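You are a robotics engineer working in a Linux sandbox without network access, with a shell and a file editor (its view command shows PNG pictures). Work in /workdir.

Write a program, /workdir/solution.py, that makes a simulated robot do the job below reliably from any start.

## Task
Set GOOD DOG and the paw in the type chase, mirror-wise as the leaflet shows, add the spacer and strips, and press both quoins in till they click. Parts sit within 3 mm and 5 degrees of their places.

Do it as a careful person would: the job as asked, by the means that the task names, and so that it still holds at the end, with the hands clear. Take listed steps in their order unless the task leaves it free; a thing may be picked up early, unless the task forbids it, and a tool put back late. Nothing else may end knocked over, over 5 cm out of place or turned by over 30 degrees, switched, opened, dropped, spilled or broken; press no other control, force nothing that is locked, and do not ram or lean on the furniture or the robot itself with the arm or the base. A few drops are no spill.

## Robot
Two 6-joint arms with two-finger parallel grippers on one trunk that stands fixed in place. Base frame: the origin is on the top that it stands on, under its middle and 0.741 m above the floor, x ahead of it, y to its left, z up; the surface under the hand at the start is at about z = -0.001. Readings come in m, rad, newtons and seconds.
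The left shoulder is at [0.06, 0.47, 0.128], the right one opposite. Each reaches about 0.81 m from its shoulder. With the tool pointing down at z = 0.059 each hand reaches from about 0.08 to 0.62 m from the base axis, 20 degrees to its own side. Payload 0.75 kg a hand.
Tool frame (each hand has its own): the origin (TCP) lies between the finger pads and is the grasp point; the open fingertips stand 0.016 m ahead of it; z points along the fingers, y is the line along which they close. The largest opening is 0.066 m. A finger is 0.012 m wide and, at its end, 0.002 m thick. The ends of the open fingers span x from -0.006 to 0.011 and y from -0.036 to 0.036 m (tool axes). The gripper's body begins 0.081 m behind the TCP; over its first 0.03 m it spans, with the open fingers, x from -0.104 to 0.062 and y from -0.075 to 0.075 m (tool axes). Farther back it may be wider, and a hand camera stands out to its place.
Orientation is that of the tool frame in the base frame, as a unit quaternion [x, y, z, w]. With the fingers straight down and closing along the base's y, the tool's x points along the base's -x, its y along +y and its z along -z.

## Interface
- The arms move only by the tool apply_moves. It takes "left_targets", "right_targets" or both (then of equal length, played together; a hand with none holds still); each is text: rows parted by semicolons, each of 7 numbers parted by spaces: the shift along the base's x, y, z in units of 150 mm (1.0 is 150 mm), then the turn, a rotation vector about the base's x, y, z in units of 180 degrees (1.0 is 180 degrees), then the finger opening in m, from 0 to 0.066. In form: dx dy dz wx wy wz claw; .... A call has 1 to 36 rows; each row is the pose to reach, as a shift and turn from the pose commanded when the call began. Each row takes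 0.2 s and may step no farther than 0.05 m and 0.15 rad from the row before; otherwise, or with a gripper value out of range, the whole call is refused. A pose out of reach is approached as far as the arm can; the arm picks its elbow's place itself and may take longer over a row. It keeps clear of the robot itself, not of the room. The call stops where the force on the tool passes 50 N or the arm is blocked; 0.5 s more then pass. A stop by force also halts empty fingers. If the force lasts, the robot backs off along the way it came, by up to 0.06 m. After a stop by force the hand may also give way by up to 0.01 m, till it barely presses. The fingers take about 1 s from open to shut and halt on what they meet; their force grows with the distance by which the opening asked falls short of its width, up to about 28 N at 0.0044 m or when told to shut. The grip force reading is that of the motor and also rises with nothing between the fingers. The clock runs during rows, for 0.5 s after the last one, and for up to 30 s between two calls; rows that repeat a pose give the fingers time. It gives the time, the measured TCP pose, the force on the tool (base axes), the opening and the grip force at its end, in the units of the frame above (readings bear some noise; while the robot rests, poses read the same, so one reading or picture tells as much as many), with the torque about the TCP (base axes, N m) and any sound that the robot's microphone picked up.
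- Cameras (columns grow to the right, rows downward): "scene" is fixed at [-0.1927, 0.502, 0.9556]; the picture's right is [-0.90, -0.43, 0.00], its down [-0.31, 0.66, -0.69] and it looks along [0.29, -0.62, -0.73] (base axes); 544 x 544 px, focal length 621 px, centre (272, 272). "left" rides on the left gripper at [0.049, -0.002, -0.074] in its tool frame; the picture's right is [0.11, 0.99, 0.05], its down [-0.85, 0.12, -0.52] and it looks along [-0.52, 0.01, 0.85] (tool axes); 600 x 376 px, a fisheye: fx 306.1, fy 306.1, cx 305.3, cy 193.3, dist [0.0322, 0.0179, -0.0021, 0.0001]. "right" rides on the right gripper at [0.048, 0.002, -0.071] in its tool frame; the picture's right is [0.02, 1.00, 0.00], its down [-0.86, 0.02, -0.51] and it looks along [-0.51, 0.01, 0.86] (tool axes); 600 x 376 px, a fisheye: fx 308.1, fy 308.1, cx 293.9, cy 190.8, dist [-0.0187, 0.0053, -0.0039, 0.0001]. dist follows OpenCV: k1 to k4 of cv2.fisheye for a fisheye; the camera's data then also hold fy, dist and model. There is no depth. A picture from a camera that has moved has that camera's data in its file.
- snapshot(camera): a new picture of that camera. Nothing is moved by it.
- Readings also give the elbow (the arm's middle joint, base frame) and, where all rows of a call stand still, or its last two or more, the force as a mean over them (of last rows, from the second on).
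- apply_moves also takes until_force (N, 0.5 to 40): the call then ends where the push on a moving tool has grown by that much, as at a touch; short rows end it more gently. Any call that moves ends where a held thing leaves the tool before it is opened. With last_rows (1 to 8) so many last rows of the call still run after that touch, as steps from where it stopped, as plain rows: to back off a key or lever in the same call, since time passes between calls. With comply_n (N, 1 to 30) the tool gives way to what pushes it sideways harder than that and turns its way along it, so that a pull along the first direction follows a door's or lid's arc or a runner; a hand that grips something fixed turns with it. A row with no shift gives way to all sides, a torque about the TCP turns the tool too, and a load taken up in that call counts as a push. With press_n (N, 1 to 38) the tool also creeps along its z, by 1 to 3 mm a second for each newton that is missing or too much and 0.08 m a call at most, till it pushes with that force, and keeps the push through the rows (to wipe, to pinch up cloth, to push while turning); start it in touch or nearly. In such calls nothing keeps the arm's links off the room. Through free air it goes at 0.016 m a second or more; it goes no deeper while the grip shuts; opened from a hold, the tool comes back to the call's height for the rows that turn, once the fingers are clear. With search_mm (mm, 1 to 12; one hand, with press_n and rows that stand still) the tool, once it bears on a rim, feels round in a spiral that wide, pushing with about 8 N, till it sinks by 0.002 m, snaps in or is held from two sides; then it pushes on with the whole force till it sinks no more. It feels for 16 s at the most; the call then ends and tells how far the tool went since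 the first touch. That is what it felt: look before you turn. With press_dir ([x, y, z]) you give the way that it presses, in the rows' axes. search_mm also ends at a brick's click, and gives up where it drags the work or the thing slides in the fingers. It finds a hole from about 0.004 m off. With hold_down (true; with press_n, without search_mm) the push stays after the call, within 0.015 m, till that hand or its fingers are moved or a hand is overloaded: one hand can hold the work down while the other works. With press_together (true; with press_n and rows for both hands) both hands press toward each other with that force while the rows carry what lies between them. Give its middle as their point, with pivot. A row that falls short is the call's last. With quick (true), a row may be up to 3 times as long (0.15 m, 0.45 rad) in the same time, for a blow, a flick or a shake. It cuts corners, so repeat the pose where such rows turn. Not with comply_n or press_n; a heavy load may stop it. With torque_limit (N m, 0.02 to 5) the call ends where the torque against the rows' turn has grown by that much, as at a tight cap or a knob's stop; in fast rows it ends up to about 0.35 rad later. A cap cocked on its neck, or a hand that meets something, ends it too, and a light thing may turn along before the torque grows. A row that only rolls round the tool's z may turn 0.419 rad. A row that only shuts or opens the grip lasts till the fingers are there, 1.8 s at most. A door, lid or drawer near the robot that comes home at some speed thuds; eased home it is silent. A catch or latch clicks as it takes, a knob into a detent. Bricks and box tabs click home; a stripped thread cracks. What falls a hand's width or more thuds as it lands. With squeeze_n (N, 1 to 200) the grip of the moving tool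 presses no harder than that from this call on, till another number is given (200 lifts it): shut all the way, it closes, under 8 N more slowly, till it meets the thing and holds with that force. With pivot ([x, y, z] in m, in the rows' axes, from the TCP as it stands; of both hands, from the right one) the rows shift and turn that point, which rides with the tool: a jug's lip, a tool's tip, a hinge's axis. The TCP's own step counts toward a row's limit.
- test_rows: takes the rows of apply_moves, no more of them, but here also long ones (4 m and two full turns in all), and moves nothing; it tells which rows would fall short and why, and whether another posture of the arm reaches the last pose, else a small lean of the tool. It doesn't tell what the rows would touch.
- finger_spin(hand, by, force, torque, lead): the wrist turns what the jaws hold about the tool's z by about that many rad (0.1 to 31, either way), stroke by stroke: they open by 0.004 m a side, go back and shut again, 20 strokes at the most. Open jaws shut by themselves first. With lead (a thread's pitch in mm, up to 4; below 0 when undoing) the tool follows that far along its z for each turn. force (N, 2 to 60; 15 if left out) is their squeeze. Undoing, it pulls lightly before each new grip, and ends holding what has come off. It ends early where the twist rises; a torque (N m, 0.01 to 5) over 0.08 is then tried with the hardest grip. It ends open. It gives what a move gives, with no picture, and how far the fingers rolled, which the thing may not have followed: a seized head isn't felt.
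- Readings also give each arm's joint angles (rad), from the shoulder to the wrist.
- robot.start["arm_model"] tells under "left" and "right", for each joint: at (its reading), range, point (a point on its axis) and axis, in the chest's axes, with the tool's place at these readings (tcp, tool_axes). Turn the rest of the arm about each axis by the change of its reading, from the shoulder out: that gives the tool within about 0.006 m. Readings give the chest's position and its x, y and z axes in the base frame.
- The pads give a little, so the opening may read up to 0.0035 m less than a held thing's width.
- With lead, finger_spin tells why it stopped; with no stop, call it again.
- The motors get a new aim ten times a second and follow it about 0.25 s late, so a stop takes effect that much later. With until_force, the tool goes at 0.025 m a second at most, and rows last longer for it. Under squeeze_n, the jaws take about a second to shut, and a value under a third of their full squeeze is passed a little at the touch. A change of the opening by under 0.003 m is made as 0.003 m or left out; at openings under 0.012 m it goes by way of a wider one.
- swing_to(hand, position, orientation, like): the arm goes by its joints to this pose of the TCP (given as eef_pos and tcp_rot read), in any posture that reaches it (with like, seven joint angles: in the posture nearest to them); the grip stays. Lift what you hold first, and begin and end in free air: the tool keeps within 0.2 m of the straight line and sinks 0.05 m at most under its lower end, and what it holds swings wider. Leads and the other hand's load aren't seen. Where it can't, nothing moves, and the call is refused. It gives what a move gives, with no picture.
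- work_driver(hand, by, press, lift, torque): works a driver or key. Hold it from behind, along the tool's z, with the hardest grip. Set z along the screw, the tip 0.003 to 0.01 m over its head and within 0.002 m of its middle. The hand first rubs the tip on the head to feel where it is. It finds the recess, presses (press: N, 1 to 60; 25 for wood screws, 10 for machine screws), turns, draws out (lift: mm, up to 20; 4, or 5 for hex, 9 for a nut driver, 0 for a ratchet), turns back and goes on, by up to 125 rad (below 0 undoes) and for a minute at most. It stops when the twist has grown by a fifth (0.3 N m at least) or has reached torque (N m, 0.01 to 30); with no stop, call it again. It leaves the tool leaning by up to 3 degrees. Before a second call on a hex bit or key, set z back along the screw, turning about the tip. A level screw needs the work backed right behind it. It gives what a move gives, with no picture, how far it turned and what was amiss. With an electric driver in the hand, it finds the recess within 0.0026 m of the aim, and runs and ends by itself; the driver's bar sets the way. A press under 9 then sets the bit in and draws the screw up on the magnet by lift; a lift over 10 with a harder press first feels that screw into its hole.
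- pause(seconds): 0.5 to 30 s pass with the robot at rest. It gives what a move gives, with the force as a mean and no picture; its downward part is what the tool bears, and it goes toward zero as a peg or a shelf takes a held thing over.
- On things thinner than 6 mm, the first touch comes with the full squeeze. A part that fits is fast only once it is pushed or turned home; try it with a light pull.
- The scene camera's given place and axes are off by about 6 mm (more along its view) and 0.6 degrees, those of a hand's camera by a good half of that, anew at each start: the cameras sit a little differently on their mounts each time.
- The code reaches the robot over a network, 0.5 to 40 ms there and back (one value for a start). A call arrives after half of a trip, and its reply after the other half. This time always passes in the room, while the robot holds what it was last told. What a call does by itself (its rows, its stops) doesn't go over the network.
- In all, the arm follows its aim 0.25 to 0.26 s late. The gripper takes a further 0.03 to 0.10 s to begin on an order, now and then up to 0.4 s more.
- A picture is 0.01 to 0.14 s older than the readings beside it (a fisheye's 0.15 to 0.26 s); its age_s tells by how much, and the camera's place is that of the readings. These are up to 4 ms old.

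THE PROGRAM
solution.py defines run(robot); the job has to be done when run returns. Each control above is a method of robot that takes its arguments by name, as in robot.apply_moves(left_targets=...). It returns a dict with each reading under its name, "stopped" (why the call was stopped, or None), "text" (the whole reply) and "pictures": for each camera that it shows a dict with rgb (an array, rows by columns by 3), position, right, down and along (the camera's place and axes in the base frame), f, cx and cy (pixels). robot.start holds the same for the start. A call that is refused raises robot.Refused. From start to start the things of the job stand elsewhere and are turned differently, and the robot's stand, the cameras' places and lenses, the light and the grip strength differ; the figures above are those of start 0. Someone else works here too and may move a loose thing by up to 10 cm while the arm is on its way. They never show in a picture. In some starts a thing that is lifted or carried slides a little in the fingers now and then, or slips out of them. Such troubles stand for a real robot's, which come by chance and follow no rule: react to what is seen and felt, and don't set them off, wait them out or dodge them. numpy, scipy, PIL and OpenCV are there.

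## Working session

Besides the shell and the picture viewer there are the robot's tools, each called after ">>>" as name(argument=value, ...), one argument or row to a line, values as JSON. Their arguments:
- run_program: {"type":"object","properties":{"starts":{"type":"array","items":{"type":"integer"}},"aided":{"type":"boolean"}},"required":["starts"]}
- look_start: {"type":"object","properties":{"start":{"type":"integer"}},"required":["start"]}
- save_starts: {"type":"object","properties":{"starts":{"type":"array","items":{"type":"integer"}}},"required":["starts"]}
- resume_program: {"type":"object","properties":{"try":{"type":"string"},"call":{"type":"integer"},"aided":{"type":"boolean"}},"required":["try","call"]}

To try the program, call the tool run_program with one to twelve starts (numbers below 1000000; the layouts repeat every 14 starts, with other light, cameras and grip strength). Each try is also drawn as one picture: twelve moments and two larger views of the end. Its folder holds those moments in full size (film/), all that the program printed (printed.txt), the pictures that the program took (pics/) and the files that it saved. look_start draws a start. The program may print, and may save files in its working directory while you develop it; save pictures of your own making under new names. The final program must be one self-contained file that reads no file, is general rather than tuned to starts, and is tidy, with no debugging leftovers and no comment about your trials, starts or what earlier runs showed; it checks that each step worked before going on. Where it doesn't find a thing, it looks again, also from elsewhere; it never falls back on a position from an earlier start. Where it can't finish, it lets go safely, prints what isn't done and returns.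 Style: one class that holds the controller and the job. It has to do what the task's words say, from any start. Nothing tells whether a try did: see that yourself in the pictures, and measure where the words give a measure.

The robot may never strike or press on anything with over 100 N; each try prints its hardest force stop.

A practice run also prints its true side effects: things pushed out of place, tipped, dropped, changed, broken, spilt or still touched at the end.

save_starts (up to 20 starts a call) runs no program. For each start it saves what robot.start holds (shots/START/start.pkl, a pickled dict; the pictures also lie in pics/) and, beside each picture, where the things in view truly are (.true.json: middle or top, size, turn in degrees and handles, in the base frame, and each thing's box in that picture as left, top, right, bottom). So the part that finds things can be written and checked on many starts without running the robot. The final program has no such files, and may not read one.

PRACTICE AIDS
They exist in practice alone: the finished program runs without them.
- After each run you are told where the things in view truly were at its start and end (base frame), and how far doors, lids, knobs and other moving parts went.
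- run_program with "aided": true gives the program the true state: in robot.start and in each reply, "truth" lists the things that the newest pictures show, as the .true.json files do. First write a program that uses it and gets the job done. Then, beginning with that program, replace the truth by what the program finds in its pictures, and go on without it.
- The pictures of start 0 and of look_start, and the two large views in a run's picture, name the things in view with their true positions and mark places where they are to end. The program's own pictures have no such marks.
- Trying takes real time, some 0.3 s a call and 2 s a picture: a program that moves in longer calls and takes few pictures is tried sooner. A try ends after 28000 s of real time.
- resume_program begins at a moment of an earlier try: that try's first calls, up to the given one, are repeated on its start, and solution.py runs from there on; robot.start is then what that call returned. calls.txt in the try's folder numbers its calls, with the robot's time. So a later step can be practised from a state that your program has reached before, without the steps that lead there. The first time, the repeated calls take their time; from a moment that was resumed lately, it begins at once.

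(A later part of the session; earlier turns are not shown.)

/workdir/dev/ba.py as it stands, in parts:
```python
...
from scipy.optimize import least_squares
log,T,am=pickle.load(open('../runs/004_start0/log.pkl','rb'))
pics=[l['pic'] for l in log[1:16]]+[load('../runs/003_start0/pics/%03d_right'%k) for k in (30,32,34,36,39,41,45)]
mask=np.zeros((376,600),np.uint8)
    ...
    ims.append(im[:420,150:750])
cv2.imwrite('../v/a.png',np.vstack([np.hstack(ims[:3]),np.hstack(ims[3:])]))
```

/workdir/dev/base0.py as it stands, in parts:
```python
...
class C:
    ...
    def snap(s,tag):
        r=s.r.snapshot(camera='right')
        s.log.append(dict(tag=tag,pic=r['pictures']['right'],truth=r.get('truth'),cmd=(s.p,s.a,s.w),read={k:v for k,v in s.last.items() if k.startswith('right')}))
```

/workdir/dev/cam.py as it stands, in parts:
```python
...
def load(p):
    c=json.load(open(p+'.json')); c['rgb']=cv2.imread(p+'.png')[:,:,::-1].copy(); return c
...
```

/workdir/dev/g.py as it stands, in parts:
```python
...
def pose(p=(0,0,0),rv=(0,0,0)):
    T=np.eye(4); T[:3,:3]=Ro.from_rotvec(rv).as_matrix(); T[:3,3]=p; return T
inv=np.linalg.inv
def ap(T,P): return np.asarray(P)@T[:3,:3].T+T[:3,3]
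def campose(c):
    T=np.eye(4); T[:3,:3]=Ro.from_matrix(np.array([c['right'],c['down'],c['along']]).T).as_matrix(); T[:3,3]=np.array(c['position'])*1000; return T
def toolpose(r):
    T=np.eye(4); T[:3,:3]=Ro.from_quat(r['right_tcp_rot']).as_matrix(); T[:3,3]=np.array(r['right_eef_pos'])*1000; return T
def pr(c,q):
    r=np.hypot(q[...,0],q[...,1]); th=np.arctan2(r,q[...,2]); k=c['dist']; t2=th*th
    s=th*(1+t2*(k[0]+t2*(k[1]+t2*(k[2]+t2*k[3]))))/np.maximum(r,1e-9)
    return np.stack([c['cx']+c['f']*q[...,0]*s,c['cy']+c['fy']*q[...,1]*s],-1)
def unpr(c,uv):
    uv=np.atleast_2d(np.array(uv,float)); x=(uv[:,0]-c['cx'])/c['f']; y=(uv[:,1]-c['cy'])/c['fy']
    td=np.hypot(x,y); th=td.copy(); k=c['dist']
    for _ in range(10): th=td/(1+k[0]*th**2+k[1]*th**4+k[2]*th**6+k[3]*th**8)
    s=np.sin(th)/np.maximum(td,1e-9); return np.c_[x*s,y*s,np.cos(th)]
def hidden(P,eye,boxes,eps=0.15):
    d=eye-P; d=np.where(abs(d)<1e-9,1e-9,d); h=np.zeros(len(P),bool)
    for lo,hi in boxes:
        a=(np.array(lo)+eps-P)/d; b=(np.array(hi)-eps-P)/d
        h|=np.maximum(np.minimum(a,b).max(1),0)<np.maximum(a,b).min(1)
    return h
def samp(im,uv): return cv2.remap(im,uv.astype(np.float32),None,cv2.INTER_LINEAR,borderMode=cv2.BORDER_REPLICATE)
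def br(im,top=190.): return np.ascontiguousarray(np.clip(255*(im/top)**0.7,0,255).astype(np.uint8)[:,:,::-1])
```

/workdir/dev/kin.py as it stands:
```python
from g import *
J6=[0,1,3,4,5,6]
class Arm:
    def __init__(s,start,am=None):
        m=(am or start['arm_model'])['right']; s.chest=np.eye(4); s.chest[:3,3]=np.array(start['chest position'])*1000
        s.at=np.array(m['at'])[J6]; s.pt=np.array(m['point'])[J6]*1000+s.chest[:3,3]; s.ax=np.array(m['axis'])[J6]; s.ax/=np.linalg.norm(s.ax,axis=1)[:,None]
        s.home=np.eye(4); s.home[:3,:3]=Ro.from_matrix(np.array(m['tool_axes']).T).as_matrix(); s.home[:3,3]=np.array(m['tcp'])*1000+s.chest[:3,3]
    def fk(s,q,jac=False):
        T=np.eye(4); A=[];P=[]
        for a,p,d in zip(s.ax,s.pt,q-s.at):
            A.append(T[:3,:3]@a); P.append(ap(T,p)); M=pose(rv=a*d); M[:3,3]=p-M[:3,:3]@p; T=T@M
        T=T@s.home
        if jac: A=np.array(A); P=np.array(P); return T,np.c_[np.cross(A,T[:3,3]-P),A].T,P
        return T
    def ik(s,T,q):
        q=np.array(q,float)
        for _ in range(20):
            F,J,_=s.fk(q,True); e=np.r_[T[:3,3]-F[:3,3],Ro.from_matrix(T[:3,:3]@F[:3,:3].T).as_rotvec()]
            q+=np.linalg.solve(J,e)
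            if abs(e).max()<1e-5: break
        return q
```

```bash
cd /workdir/dev; cat > trk.py <<'E'
from g import *
from scipy.ndimage import gaussian_filter1d
from types import SimpleNamespace as NS
ALONG=np.linspace(-.85,.85,7)
def candidates(c,uv,reach,mask=None,K=4):
    """uv (N,7,2) -> normals, offsets (N,K), strengths (N,K)"""
    if 'f32' not in c: c['f32']=c['rgb'].astype(np.float32)
    t=uv[:,-1]-uv[:,0]; t/=np.linalg.norm(t,axis=1)[:,None]+1e-9; n=np.c_[-t[:,1],t[:,0]]
    s=np.arange(-reach-5,reach+5.01,.5)
    pts=uv[:,:,None]+n[:,None,None]*s[:,None]
    prof=samp(c['f32'],pts.reshape(-1,len(s),2)).reshape(len(uv),-1,len(s),3).mean(1)
    fine=gaussian_filter1d(prof,1.6,axis=1,order=1,mode='nearest')*2; broad=gaussian_filter1d(prof,6,axis=1,order=1,mode='nearest')*2
    mag=np.maximum(((fine-broad)*fine).sum(2)/(np.linalg.norm(fine,axis=2)+1e-6),0)/np.sqrt(3)
    lvl=np.sqrt(gaussian_filter1d(prof.mean(2),3,axis=1,mode='nearest')+10)
    mid=pts[:,len(ALONG)//2]
    ok=(mid[...,0]>2)&(mid[...,0]<597)&(mid[...,1]>2)&(mid[...,1]<373)&(abs(s)<=reach)
    if mask is not None: ok&=samp(mask,mid)==0
    a,b,d=mag[:,:-2],mag[:,1:-1],mag[:,2:]
    peak=np.where((b>a)&(b>=d)&ok[:,1:-1],b/lvl[:,1:-1],0)
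    off=s[1:-1]+.25*(a-d)/np.minimum(a-2*b+d,-1e-6)
    j=np.argsort(-peak,1)[:,:K]
    st=np.take_along_axis(peak,j,1); off=np.where(st>0,np.take_along_axis(off,j,1),0)
    return n,off,st
def soft(r,off,st,sig):
    w=(st**2/(st**2+.12**2))*np.exp(-.5*((off-r[:,None])/sig)**2); tot=w.sum(1)
    return (w*off).sum(1)/(tot+1e-9)-r, tot/(tot+.3)
def cut(p,q,n1,n2,step):
    p=np.array(p,float);q=np.array(q,float); N=step if isinstance(step,int) else max(1,round(np.linalg.norm(q-p)/step))
    return [[p+(q-p)*(i+.5)/N,(q-p)/2/N,n1,n2] for i in range(N)]
E
cat > ba2.py <<'E'
from trk import *
np.set_printoptions(suppress=True,linewidth=200)
log,T,am=pickle.load(open('../runs/004_start0/log.pkl','rb'))
pics=[l['pic'] for l in log[1:16]]+[load('../runs/003_start0/pics/%03d_right'%k) for k in (30,32,34,36,39,41,45)]
mask=np.zeros((376,600),np.uint8)
for P in ([(0,0),(175,0),(220,185),(214,218),(80,150),(0,145)],[(599,0),(465,0),(410,188),(414,222),(560,162),(599,158)]):
    cv2.fillPoly(mask,[np.array([(599-x,375-y) for x,y in P])],1)
names='W H t h rw rl rh a1 a2 b1 b2 tl tw th'.split()
g=np.array([126,92,12,12,4,8,11,-41.2,17.8,-5.6,33.4,20,20,0])
Z=(0,0,1)
def model(g):
    W,H,t,h,rw,rl,rh,a1,a2,b1,b2,tl,tw,th=g; w=W/2; k=H/2
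    boxes=[((-w-t,-k-t,-3),(-w,k+t,h)),((w,-k-t,-3),(w+t,k+t,h)),((-w-t,-k-t,-3),(w+t,-k,h)),((-w-t,k,-3),(w+t,k+t,h))]
    boxes+=[((a-rw/2,-k,0),(a+rw/2,-k+rl,rh)) for a in (a1,a2)]+[((w-rl,b-rw/2,0),(w,b+rw/2,rh)) for b in (b1,b2)]
    E=[]
    def face(p,q,n,top,N,bottom=True):
        E.extend(cut((*p,top),(*q,top),(*n,0),Z,N))
        if bottom: E.extend(cut((*p,0),(*q,0),(*n,0),(*n,0),N))
    for s in (-1,1):
        face((s*w,-k),(s*w,k),(-s,0),h,16); face((-w,s*k),(w,s*k),(0,-s),h,22)
        face((s*(w+t),-k-t),(s*(w+t),k+t),(s,0),h,20,False); face((-w-t,s*(k+t)),(w+t,s*(k+t)),(0,s),h,26,False)
        for a in (a1,a2): face((a+s*rw/2,-k+1),(a+s*rw/2,-k+rl),(s,0),rh,2)
        for b in (b1,b2): face((w-1,b+s*rw/2),(w-rl,b+s*rw/2),(0,s),rh,2)
        face((s*(w+t+tl),-tw/2),(s*(w+t+tl),tw/2),(s,0),th,3,False)
        for e in (-1,1): face((s*(w+t),e*tw/2),(s*(w+t+tl),e*tw/2),(0,e),th,3,False)
    for a in (a1,a2): face((a-rw/2.5,-k+rl),(a+rw/2.5,-k+rl),(0,1),rh,1)
    for b in (b1,b2): face((w-rl,b-rw/2.5),(w-rl,b+rw/2.5),(-1,0),rh,1)
    return np.array(E),boxes
def measure(c,C,g,L):
    E,boxes=model(g); P=E[:,0]; eye=C[:3,3]; d=eye-P; d/=np.linalg.norm(d,axis=1)[:,None]
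    ok=((E[:,2:]*d[:,None]).sum(2).max(1)>.12)&~hidden(P,eye,boxes)&~hidden(P+E[:,1],eye,boxes)&~hidden(P-E[:,1],eye,boxes)
    i=np.nonzero(ok)[0]; uv=pr(c,ap(inv(C),P[i,None]+E[i,1][:,None]*ALONG[:,None]))
    return (i,uv[:,3],*candidates(c,uv,L,mask))
def res(c,C,E,m): return ((pr(c,ap(inv(C),E[m[0],0]))-m[1])*m[2]).sum(1)
if __name__=='__main__':
  Cs,_=pickle.load(open('ba.pkl','rb'))
  for it,sig in enumerate([3]*6+[2]*6+[1.3]*6+[.8]*8):
    ms=[measure(c,C,g,8) for c,C in zip(pics,Cs)]; N=len(g)+6*len(Cs); A=np.zeros((N,N)); B=np.zeros(N); E=model(g)[0]; Es=[model(g+e*.01)[0] for e in np.eye(len(g))]; rr=[]
    for k,(c,C,m) in enumerate(zip(pics,Cs,ms)):
        r=res(c,C,E,m); J=np.zeros((len(r),N)); e_,w=soft(r,m[3],m[4],sig); rr.append(np.sqrt((w*e_**2).sum()/w.sum()))
        for j in range(len(g)): J[:,j]=(res(c,C,Es[j],m)-r)/.01
        for j,e in enumerate(np.eye(6)*.01): J[:,len(g)+6*k+j]=(res(c,pose(e[:3],e[3:]/100)@C,E,m)-r)/.01
        A+=J.T@(J*w[:,None]); B+=J.T@(e_*w)
    A[0,0]+=1e9
    if it<8: A[:11,:11]+=np.eye(11)*1e9
    x=np.linalg.solve(A+np.eye(N)*1e-3,B); g+=x[:len(g)]
    Cs=[pose(e[:3],e[3:]/100)@C for e,C in zip(x[len(g):].reshape(-1,6),Cs)]
    if it%6==1: print(dict(zip(names,g.round(2).tolist())))
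  print(np.round(rr,2))
  pickle.dump((Cs,g),open('ba2.pkl','wb'))
  for c,C in zip(pics,Cs):
    C=C.copy(); C[:3,3]*=1.035; W=campose(c)@inv(C); print(W[:3,3].round(1),Ro.from_matrix(W[:3,:3]).as_euler('zyx',degrees=True).round(2),C[:3,3].round(0))
  ims=[]
  for k in (11,17,19):
    c,C=pics[k],Cs[k]; im=cv2.resize(br(c['rgb']),None,fx=1.5,fy=1.5); m=measure(c,C,g,3); w=soft(m[3][:,0]*0,m[3],m[4],.8)[1]
    for p,ww in zip(m[1],w): cv2.circle(im,tuple(np.int32(((p+.5)*1.5-.5)*16)),16,(0,255,0) if ww>.5 else (0,0,255),-1,cv2.LINE_AA,4)
    ims.append(im[:420,150:750])
  cv2.imwrite('../v/a.png',np.hstack(ims))
E
time python3 ba2.py
```

```text
{'W': 126.0, 'H': 92.0, 't': 12.0, 'h': 12.0, 'rw': 4.0, 'rl': 8.0, 'rh': 11.0, 'a1': -41.2, 'a2': 17.8, 'b1': -5.6, 'b2': 33.4, 'tl': 19.75, 'tw': 20.57, 'th': -0.5}
{'W': 126.0, 'H': 92.0, 't': 12.0, 'h': 12.0, 'rw': 4.0, 'rl': 8.0, 'rh': 11.0, 'a1': -41.2, 'a2': 17.8, 'b1': -5.6, 'b2': 33.4, 'tl': 21.87, 'tw': 23.81, 'th': -3.21}
{'W': 126.0, 'H': 92.2, 't': 11.54, 'h': 10.45, 'rw': 4.29, 'rl': 8.75, 'rh': 10.32, 'a1': -40.99, 'a2': 17.68, 'b1': -5.31, 'b2': 33.4, 'tl': 22.02, 'tw': 23.93, 'th': -3.57}
{'W': 126.0, 'H': 92.16, 't': 11.51, 'h': 11.12, 'rw': 4.2, 'rl': 8.82, 'rh': 11.26, 'a1': -40.88, 'a2': 17.69, 'b1': -5.26, 'b2': 33.37, 'tl': 21.97, 'tw': 23.92, 'th': -2.74}
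{'W': 126.0, 'H': 92.2, 't': 11.49, 'h': 11.14, 'rw': 4.19, 'rl': 8.82, 'rh': 11.29, 'a1': -40.89, 'a2': 17.69, 'b1': -5.24, 'b2': 33.38, 'tl': 21.96, 'tw': 23.92, 'th': -2.71}
[0.38 0.37 0.33 0.32 0.35 0.27 0.26 0.24 0.31 0.34 0.31 0.3  0.32 0.33 0.33 0.35 0.31 0.31 0.48 0.29 0.29 0.35]
[ 316.1 -148.3   11.8] [-93.17  -5.25  -3.1 ] [-70.   0. 281.]
[ 315.2 -147.8   12.7] [-92.76  -5.69  -2.68] [-51. -49. 279.]
[ 314.3 -148.6   13.3] [-92.8   -5.1   -2.75] [  2. -74. 279.]
[ 314.  -151.6   11.1] [-92.72  -4.65  -3.07] [ 56. -53. 278.]
[ 314.  -154.7   10.2] [-92.84  -4.24  -3.94] [ 82.  -2. 275.]
[ 314.7 -154.9    7.5] [-92.94  -3.99  -3.81] [ 58.  53. 275.]
[ 315.7 -153.3    8.7] [-93.16  -4.33  -3.61] [  4.  75. 274.]
[ 306.8 -146.8    8.4] [-91.33  -4.37  -3.42] [  6.  55. 180.]
[ 305.2 -147.2    7.7] [-91.23  -4.43  -3.11] [ 43.  40. 173.]
[ 304.6 -146.4    7.8] [-91.08  -4.42  -3.41] [ 61.   1. 173.]
[ 304.3 -145.5    8.5] [-91.13  -4.51  -2.95] [ 44. -38. 178.]
[ 304.8 -144.3    9.7] [-91.15  -4.5   -2.75] [  6. -56. 182.]
[ 305.9 -143.8    9.6] [-91.24  -4.92  -2.85] [-34. -38. 185.]
[ 306.7 -144.     9.3] [-91.27  -5.02  -2.9 ] [-50.   1. 181.]
[ 299.2 -141.1    8.5] [-90.26  -4.16  -2.41] [  3. -56. 129.]
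[ 305.1 -146.3    7.3] [-91.45  -4.69  -3.08] [ -5. -17. 188.]
[ 302.4 -148.5    4.2] [-91.23  -4.68  -3.75] [ -2.  -7. 176.]
[ 298.8 -142.2    6.5] [-90.37  -4.26  -2.75] [ -2. -28. 119.]
[ 297.  -138.9    9.3] [-90.03  -4.31  -2.24] [  0. -68. 110.]
[ 299.1 -143.1    7.5] [-90.31  -3.84  -2.96] [ 49.   4. 119.]
[ 300.3 -140.7    9.3] [-90.2   -4.25  -2.89] [ 12.  25. 113.]
[ 299.1 -141.4    6.6] [-90.28  -4.36  -2.81] [-24.  10. 117.]
real	0m6.055s
user	0m9.116s
sys	0m0.566s
```

View /workdir/v/a.png

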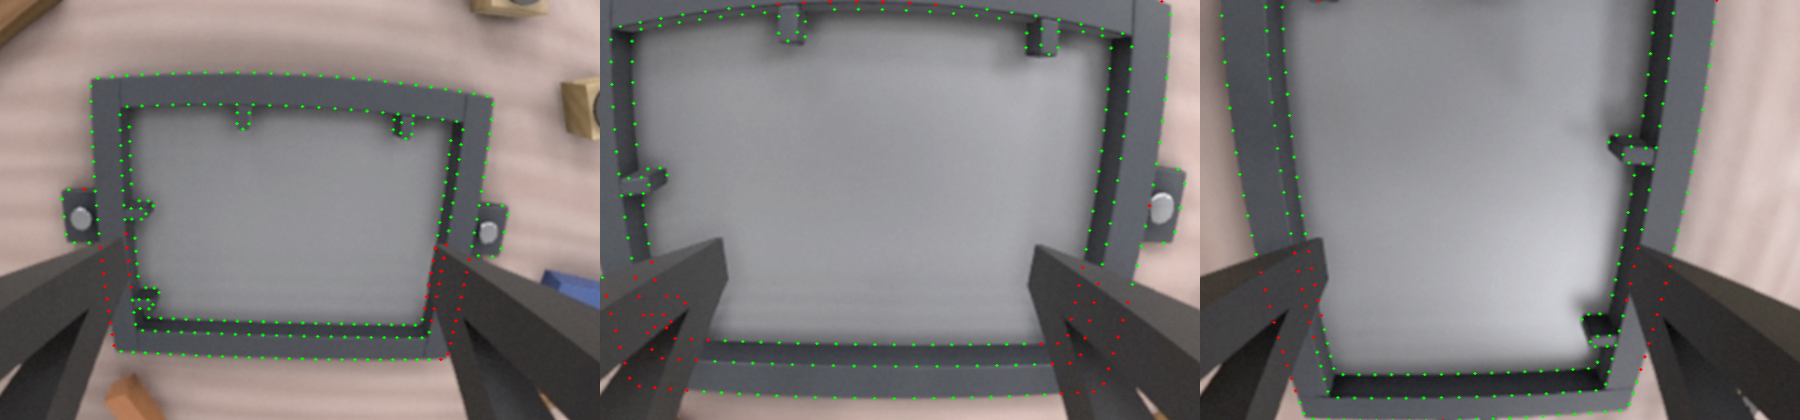

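```bash
cd /workdir/dev; cat > t.py <<'E'
from kin import *
from ba2 import pics,log
from scipy.optimize import least_squares
st=pickle.load(open('../shots/0/start.pkl','rb')); A=Arm(st)
Cs,g=pickle.load(open('ba2.pkl','rb'))
M=inv(toolpose(log[5]['read']))@campose(log[5]['pic'])
print(np.std([(inv(toolpose(l['read']))@campose(l['pic']))[:3,3] for l in log],0),M[:3,3])
Q=[]
for c in pics:
    T=campose(c)@inv(M); yaw=np.arctan2(-T[1,0],-T[0,0]); yaw+=2*np.pi*(yaw<-2)
    Q.append(A.ik(T,[.95,.4,1.3,0,1.5,.95-yaw]))
def f(x,use):
    x=x*use; W=pose(np.array([295,-140,3])+x[:3],(x[4]/1000,x[5]/1000,0))@pose(rv=(0,0,-np.pi/2+x[3]/1000)); S=1.035+x[6]/1000; out=[]
    for q,C in zip(Q,Cs):
        C=C.copy(); C[:3,3]*=S; F,J,P=A.fk(q,True)
        tau=J[2]/300
        E=inv(W)@A.fk(q+x[7:13]/1000+tau*x[19:25]/1000)@pose(x[13:16],x[16:19]/1000)@M@inv(C)
        out.append(np.r_[E[:3,3],Ro.from_matrix(E[:3,:3]).as_rotvec()*57.3*1.5])
    return np.r_[np.ravel(out),x[13:16]/3*.3,x[16:19]/5*.3,x[7:13]/50*.3,x[19:]/30*.3,x[4:6]*.01]
for use in (np.r_[np.ones(4),0,0,np.ones(13),np.zeros(6)],np.r_[np.ones(4),0,0,np.ones(19)]):
    r=least_squares(f,np.zeros(25),args=(use,)); print(r.x.round(1)); print(r.fun[:132].reshape(-1,6).std(0))
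print(r.fun[:132].reshape(-1,6).T.round(1))
E
python3 t.py
```

```text
[0.14630262 0.14003275 0.15470028] [ 47.12068861   2.57574561 -71.48913372]
[-14.1  10.3   2.6 -17.4 380.8 -20.4  14.8   0.1  -3.8  -1.6  98.7   9.6 -31.2  -0.2  -0.1   2.7   4.   -0.6  -0.3   0.    0.    0.    0.    0.    0. ]
[0.1895037  0.24937273 0.35401968 0.33579672 0.19809187 0.10901111]
[-14.6   8.7   9.2 -16.3 -44.6 246.1  16.7  -0.2 -18.1  14.8  98.8  13.2 -32.2  -0.1  -0.1  -2.2   4.2  -0.3  -0.3  -0.   -5.3  14.1  22.   19.4  -0. ]
[0.19012634 0.20569814 0.36012504 0.29462197 0.2013328  0.11196069]
[[-0.3  0.3  0.   0.   0.3 -0.3 -0.2 -0.1  0.1 -0.3 -0.1 -0.1 -0.1 -0.2  0.2  0.1  0.   0.3  0.1  0.1  0.1  0. ]
 [ 0.1 -0.1 -0.5 -0.3 -0.3 -0.1  0.2 -0.1 -0.3  0.2  0.   0.2  0.1  0.2  0.2 -0.1  0.   0.5 -0.1 -0.1  0.   0.1]
 [-0.4 -0.8 -0.  -0.3  1.1 -0.3  0.4  0.3 -0.1 -0.2 -0.3  0.3 -0.1 -0.  -0.1  0.3  0.4 -0.1 -0.   0.3 -0.2  0.1]
 [ 0.3  0.9  0.3  0.2 -0.  -0.4 -0.2 -0.2  0.2  0.3  0.3 -0.1  0.3  0.3 -0.2  0.4  0.5  0.1  0.1 -0.2 -0.2 -0. ]
 [-0.   0.1 -0.  -0.  -0.6 -0.   0.2 -0.1  0.3 -0.5 -0.2 -0.1 -0.2  0.1 -0.  -0.1  0.  -0.2 -0.2 -0.2 -0.2 -0.1]
 [ 0.1  0.3  0.1  0.1  0.1  0.1 -0.  -0.  -0.1  0.  -0.1 -0.  -0.  -0.  -0.   0.   0.1 -0.1 -0.1 -0.  -0.  -0.2]]
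```

```bash
cd /workdir/dev; cat > fing.py <<'E'
from trk import *
from scipy.optimize import least_squares
np.set_printoptions(suppress=True,linewidth=200)
log,T,am=pickle.load(open('../runs/004_start0/log.pkl','rb'))
M=inv(toolpose(log[5]['read']))@campose(log[5]['pic'])
views=[(l['pic'],l['read']['right_width']*1000) for l in log[16:20]+[log[i] for i in (21,22,23,27)]]
# A(x,y) at z=16, B(x,z), far edge slope (x,y), outer edge start (y) + slopes (x,y), near inner slope x
g=np.array([7.5,0,-2.5,16,-.35,.03,1.0,.3,.4,16])
def lines(g,w):
    E=[]
    for s in (-1,1):
        A=np.array([g[0],s*(w/2+g[1]),g[9]]); B=np.array([g[2],s*(w/2+g[1]),g[3]]); O=A+[0,s*g[6],0]
        z=np.zeros(3)
        d1=np.array([g[4],s*g[5],-1]); d2=np.array([g[7],s*g[8],-1])
        E+=cut(A*.85+B*.15,B*.85+A*.15,z,z,3)+cut(B+d1*2,B+d1*25,z,z,6)+cut(O+d2*2,O+d2*25,z,z,6)
    return np.array(E)
def tri(pts):
    A=np.zeros((3,3));b=np.zeros(3)
    for uv,s,w in pts:
        d=M[:3,:3]@unpr(views[0][0],[599-uv[0],375-uv[1]])[0]; o=M[:3,3]-[0,s*w/2,0]; d=d*[1,s,1]; o=o*[1,s,1]; P=np.eye(3)-np.outer(d,d); A+=P;b+=P@o
    return np.linalg.solve(A,b).round(1)
print('A',tri([((210,212),1,66),((420,216),-1,66)]),'B',tri([((214,186),1,66),((415,190),-1,66)]),'innernear',tri([((82,125),1,66),((185,118),1,26),((228,117),1,14)]),'outer',tri([((42,138),1,26),((85,136),1,14),((145,127),1,0)]))
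x=np.r_[g,0,0]
def P(x,c,w,al=False):
    E=lines(x,w); Mi=inv(pose((0,x[-2],0),(0,0,x[-1]/100))@M)
    return pr(c,ap(Mi,E[:,0,None]+E[:,1,None]*ALONG[:,None] if al else E[:,0]))
for sig in (10,10,8,6,4,3,2,1,1):
    ms=[]
    for c,w in views:
        uv=P(x,c,w,True); n,off,st=candidates(c,uv,2*sig+2); st=np.where(st>.5*st[:,:1],st,0); e,ww=soft(off[:,0]*0,off,st,sig); ms.append((uv[:,3]+n*e[:,None],n,ww))
    r=least_squares(lambda x:np.concatenate([((P(x,c,w)-m[0])*m[1]).sum(1)*m[2] for (c,w),m in zip(views,ms)]),x,loss='cauchy',f_scale=sig/2); x=r.x
print(x.round(3),r.fun.std())
ims=[]
for c,w in views[2:5]:
    im=br(c['rgb'])
    for p in P(x,c,w): cv2.circle(im,tuple(np.int32(p*16)),16,(0,0,255),-1,cv2.LINE_AA,4)
    ims.append(im[130:])
cv2.imwrite('../v/a.png',np.hstack(ims))
out=[]
for i in range(14):
    st=pickle.load(open(f'../shots/{i}/start.pkl','rb')); c=st['pictures']['right']; Mi=inv(toolpose(st))@campose(c); E=lines(x,st['right_width']*1000); t=np.zeros(3)
    for sig in (12,10,8,6,4,3,2,1,1):
        uv=pr(c,ap(inv(Mi),E[:,0,None]+t+E[:,1,None]*ALONG[:,None])); n,off,s_=candidates(c,uv,2*sig+2); s_=np.where(s_>.5*s_[:,:1],s_,0); e,ww=soft(off[:,0]*0,off,s_,sig); m=uv[:,3]+n*e[:,None]
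        r=least_squares(lambda t:((pr(c,ap(inv(Mi),E[:,0]+t))-m)*n).sum(1)*ww,t,loss='cauchy',f_scale=sig/2); t=r.x
    print(i,t.round(1),r.fun.std().round(2),Mi[:3,3].round(1),Mi[:3,2].round(2),Mi[:3,0].round(2),c['f']); out.append(t)
print(np.median(out,0))
E
python3 fing.py
```

```text
A [10.2 -1.5  9.2] B [-3.8  1.9 18. ] innernear [ 19.5   6.6 -41.8] outer [ 33.   15.2 -55.2]
[ 8.546 -0.059 -1.443 13.685 -0.349  0.093  1.545  0.196  0.443 13.461 -0.246 -0.368] 0.1244030618986699
0 [0.  0.1 0. ] 0.25 [ 47.3   2.3 -71.4] [-0.51  0.01  0.86] [0.02 1.   0.  ] 308.1
1 [-3.8  0.7  5.6] 0.42 [ 51.1   8.2 -73.3] [-0.55 -0.01  0.83] [-0.13  0.99 -0.08] 295.8
2 [-2.  -0.8  5.2] 0.16 [ 49.7  -0.7 -71.1] [-0.61 -0.06  0.79] [-0.02  1.    0.05] 301.5
3 [-0.8  1.8  1.2] 0.13 [ 45.3   1.3 -70.1] [-0.62 -0.06  0.78] [-0.14  0.99 -0.03] 284.8
4 [-2.7  1.2  4.4] 0.06 [ 50.4   1.9 -68.3] [-0.59 -0.    0.81] [0.02 1.   0.02] 289.5
5 [-1.3  0.4  2.6] 0.21 [ 50.6   1.6 -73.1] [-0.59  0.02  0.81] [-0.05  1.   -0.06] 277.3
6 [-3.3 -1.7  4.1] 0.08 [ 49.6   7.5 -68.1] [-0.62 -0.11  0.78] [-0.17  0.99  0.01] 297.7
7 [ 1.  -0.7  1.9] 0.33 [ 47.4  -1.6 -71.5] [-0.64 -0.    0.77] [0.02 1.   0.02] 304.2
8 [1.9 0.2 5.4] 0.27 [ 49.3   8.3 -70.9] [-0.53 -0.01  0.85] [0.01 1.   0.01] 322.3
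9 [ 4.5  3.1 -3.3] 0.11 [ 50.1   0.4 -72.9] [-0.6  -0.04  0.8 ] [-0.11  0.99 -0.03] 271.0
10 [-4.2  0.2  2.2] 0.19 [ 49.9   6.  -71.6] [-0.54  0.02  0.84] [-0.04  1.   -0.06] 316.1
11 [2.1 1.9 1.3] 0.3 [ 44.2  -2.5 -69.6] [-0.55 -0.03  0.83] [-0.09  1.   -0.02] 309.6
12 [ 2.5 -0.7 -3.3] 0.08 [ 55.6   5.3 -74.5] [-0.62  0.    0.78] [-0.1   0.99 -0.08] 297.2
13 [0.4 3.9 1.4] 0.14 [ 49.3   6.9 -69.3] [-0.51 -0.05  0.86] [0.02 1.   0.07] 301.0
[-0.35813199  0.32519097  2.02800766]
```

View /workdir/v/a.png

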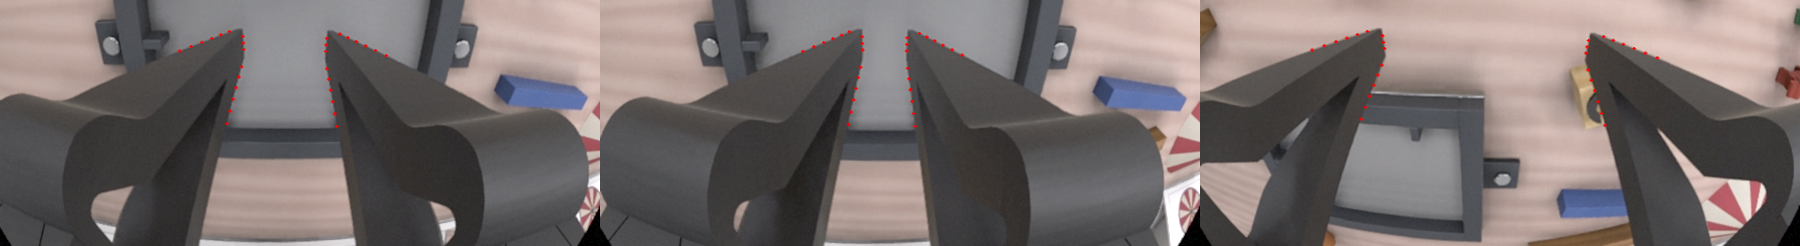

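>>> save_starts(
  starts=[100,101,102,103,104,105,106,107,108,109,110,111,112,113,114,115,116,117,118,119],
)

```text
shots/100: start.pkl, pics/000_scene.true.json, pics/000_right.true.json, pics/000_left.true.json
shots/101: start.pkl, pics/000_scene.true.json, pics/000_right.true.json, pics/000_left.true.json
shots/102: start.pkl, pics/000_scene.true.json, pics/000_right.true.json, pics/000_left.true.json
shots/103: start.pkl, pics/000_scene.true.json, pics/000_right.true.json, pics/000_left.true.json
shots/104: start.pkl, pics/000_scene.true.json, pics/000_right.true.json, pics/000_left.true.json
shots/105: start.pkl, pics/000_scene.true.json, pics/000_right.true.json, pics/000_left.true.json
shots/106: start.pkl, pics/000_scene.true.json, pics/000_right.true.json, pics/000_left.true.json
shots/107: start.pkl, pics/000_scene.true.json, pics/000_right.true.json, pics/000_left.true.json
shots/108: start.pkl, pics/000_scene.true.json, pics/000_right.true.json, pics/000_left.true.json
shots/109: start.pkl, pics/000_scene.true.json, pics/000_right.true.json, pics/000_left.true.json
shots/110: start.pkl, pics/000_scene.true.json, pics/000_right.true.json, pics/000_left.true.json
shots/111: start.pkl, pics/000_scene.true.json, pics/000_right.true.json, pics/000_left.true.json
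shots/112: start.pkl, pics/000_scene.true.json, pics/000_right.true.json, pics/000_left.true.json
shots/113: start.pkl, pics/000_scene.true.json, pics/000_right.true.json, pics/000_left.true.json
shots/114: start.pkl, pics/000_scene.true.json, pics/000_right.true.json, pics/000_left.true.json
shots/115: start.pkl, pics/000_scene.true.json, pics/000_right.true.json, pics/000_left.true.json
shots/116: start.pkl, pics/000_scene.true.json, pics/000_right.true.json, pics/000_left.true.json
shots/117: start.pkl, pics/000_scene.true.json, pics/000_right.true.json, pics/000_left.true.json
shots/118: start.pkl, pics/000_scene.true.json, pics/000_right.true.json, pics/000_left.true.json
shots/119: start.pkl, pics/000_scene.true.json, pics/000_right.true.json, pics/000_left.true.json
```

>>> save_starts(
  starts=[120,121,122,123,124,125,126,127,128,129,130,131,132,133,134,135,136,137,138,139],
)

```text
shots/120: start.pkl, pics/000_scene.true.json, pics/000_right.true.json, pics/000_left.true.json
shots/121: start.pkl, pics/000_scene.true.json, pics/000_right.true.json, pics/000_left.true.json
shots/122: start.pkl, pics/000_scene.true.json, pics/000_right.true.json, pics/000_left.true.json
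shots/123: start.pkl, pics/000_scene.true.json, pics/000_right.true.json, pics/000_left.true.json
shots/124: start.pkl, pics/000_scene.true.json, pics/000_right.true.json, pics/000_left.true.json
shots/125: start.pkl, pics/000_scene.true.json, pics/000_right.true.json, pics/000_left.true.json
shots/126: start.pkl, pics/000_scene.true.json, pics/000_right.true.json, pics/000_left.true.json
shots/127: start.pkl, pics/000_scene.true.json, pics/000_right.true.json, pics/000_left.true.json
shots/128: start.pkl, pics/000_scene.true.json, pics/000_right.true.json, pics/000_left.true.json
shots/129: start.pkl, pics/000_scene.true.json, pics/000_right.true.json, pics/000_left.true.json
shots/130: start.pkl, pics/000_scene.true.json, pics/000_right.true.json, pics/000_left.true.json
shots/131: start.pkl, pics/000_scene.true.json, pics/000_right.true.json, pics/000_left.true.json
shots/132: start.pkl, pics/000_scene.true.json, pics/000_right.true.json, pics/000_left.true.json
shots/133: start.pkl, pics/000_scene.true.json, pics/000_right.true.json, pics/000_left.true.json
shots/134: start.pkl, pics/000_scene.true.json, pics/000_right.true.json, pics/000_left.true.json
shots/135: start.pkl, pics/000_scene.true.json, pics/000_right.true.json, pics/000_left.true.json
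shots/136: start.pkl, pics/000_scene.true.json, pics/000_right.true.json, pics/000_left.true.json
shots/137: start.pkl, pics/000_scene.true.json, pics/000_right.true.json, pics/000_left.true.json
shots/138: start.pkl, pics/000_scene.true.json, pics/000_right.true.json, pics/000_left.true.json
shots/139: start.pkl, pics/000_scene.true.json, pics/000_right.true.json, pics/000_left.true.json
```

```bash
cd /workdir/dev; cat > t.py <<'E'
from g import *
import glob
np.set_printoptions(suppress=True,linewidth=200)
ids=list(range(14))+list(range(100,140)); ims=[]; S=[]; far=[]; allp=[]; lf=[]; tcp=[]
for i in ids:
    st=pickle.load(open(f'../shots/{i}/start.pkl','rb')); c=st['pictures']['right']; tcp.append(st['right_eef_pos']+st['left_eef_pos']+st['right_tcp_rot'])
    ims.append(cv2.resize(c['rgb'][:330,150:590][::-1,::-1,::-1],(200,150),interpolation=cv2.INTER_AREA))
    t=json.load(open(f'../shots/{i}/pics/000_scene.true.json'))['things']
    lf+=[x['centre'][:2]+[x['yaw']] for x in t if x['name']=='leaflet' and x['centre'][1]<0]
    t=[x for x in t if any(k in x['name'] for k in ('block','strip','quoin','spacer'))]
    if len(t)!=13 or any(x['tilt'] for x in t): print(i,len(t),[x['tilt'] for x in t]); continue
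    S.append([x['size'] for x in t]); P=np.array([x['centre'] for x in t]); allp.append(P); far.append(np.hypot(P[:,0]-.06,P[:,1]+.47))
S=np.array(S)*1000; s=(S[:,10,0]+S[:,8,0]+S[:,9,0])/(112+98+64)
print(np.sort(s).round(2)); 
for x,m,d,f in zip(t,(S/s[:,None,None]).mean(0),(S/s[:,None,None]).std(0),np.array(far).T): print(x['name'],m.round(2),d.round(2),'reach',f.min().round(2),np.median(f).round(2),f.max().round(2))
allp=np.array(allp); print(allp.min((0,1)),allp.max((0,1))); print(lf); print(np.min(tcp,0),np.max(tcp,0))
cv2.imwrite('../v/a.png',np.vstack([np.hstack(ims[j*9:j*9+9]) for j in range(6)]))
E
python3 t.py
```

```text
[0.93 0.93 0.93 0.93 0.94 0.94 0.94 0.94 0.95 0.95 0.95 0.95 0.98 0.98 0.98 0.98 1.   1.   1.   1.   1.   1.   1.   1.03 1.03 1.03 1.03 1.03 1.03 1.03 1.05 1.05 1.05 1.05 1.05 1.05 1.05 1.05 1.05
 1.05 1.05 1.05 1.07 1.07 1.07 1.07 1.07 1.07 1.07 1.07 1.08 1.08 1.08 1.08]
letter d block [22.13 25.98 23.26] [0.27 0.27 0.26] reach 0.16 0.18 0.25
letter o block [25.98 25.98 23.26] [0.27 0.27 0.26] reach 0.35 0.4 0.55
letter o block [25.98 25.98 23.26] [0.27 0.27 0.26] reach 0.22 0.26 0.34
letter g block [24.01 25.98 23.26] [0.29 0.27 0.26] reach 0.41 0.5 0.59
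paw type block [25.98 25.98 23.26] [0.27 0.27 0.26] reach 0.19 0.26 0.32
letter g block [24.01 25.98 23.26] [0.29 0.27 0.26] reach 0.43 0.51 0.6
letter o block [25.98 25.98 23.26] [0.27 0.27 0.26] reach 0.36 0.45 0.52
letter d block [22.13 25.98 23.26] [0.27 0.27 0.26] reach 0.13 0.25 0.36
blue line spacer [97.98 12.01 16.99] [0.22 0.28 0.24] reach 0.54 0.59 0.63
short wooden strip [63.99 13.98 16.99] [0.21 0.24 0.24] reach 0.23 0.32 0.43
long wooden strip [112.03  13.98  16.99] [0.22 0.24 0.24] reach 0.47 0.61 0.66
short quoin [13.98 34.   22.13] [0.24 0.27 0.27] reach 0.34 0.4 0.47
long quoin [54.08 13.98 22.13] [0.27 0.24 0.27] reach 0.23 0.32 0.44
[ 0.04  -0.488 -0.002] [0.495 0.084 0.012]
[]
[ 0.2561 -0.4858  0.2304  0.2874 -0.0155  0.2005 -0.002   1.     -0.005  -0.008 ] [ 0.3911 -0.3058  0.3361  0.3968  0.4711  0.3122  0.004   1.     -0.001  -0.003 ]
```

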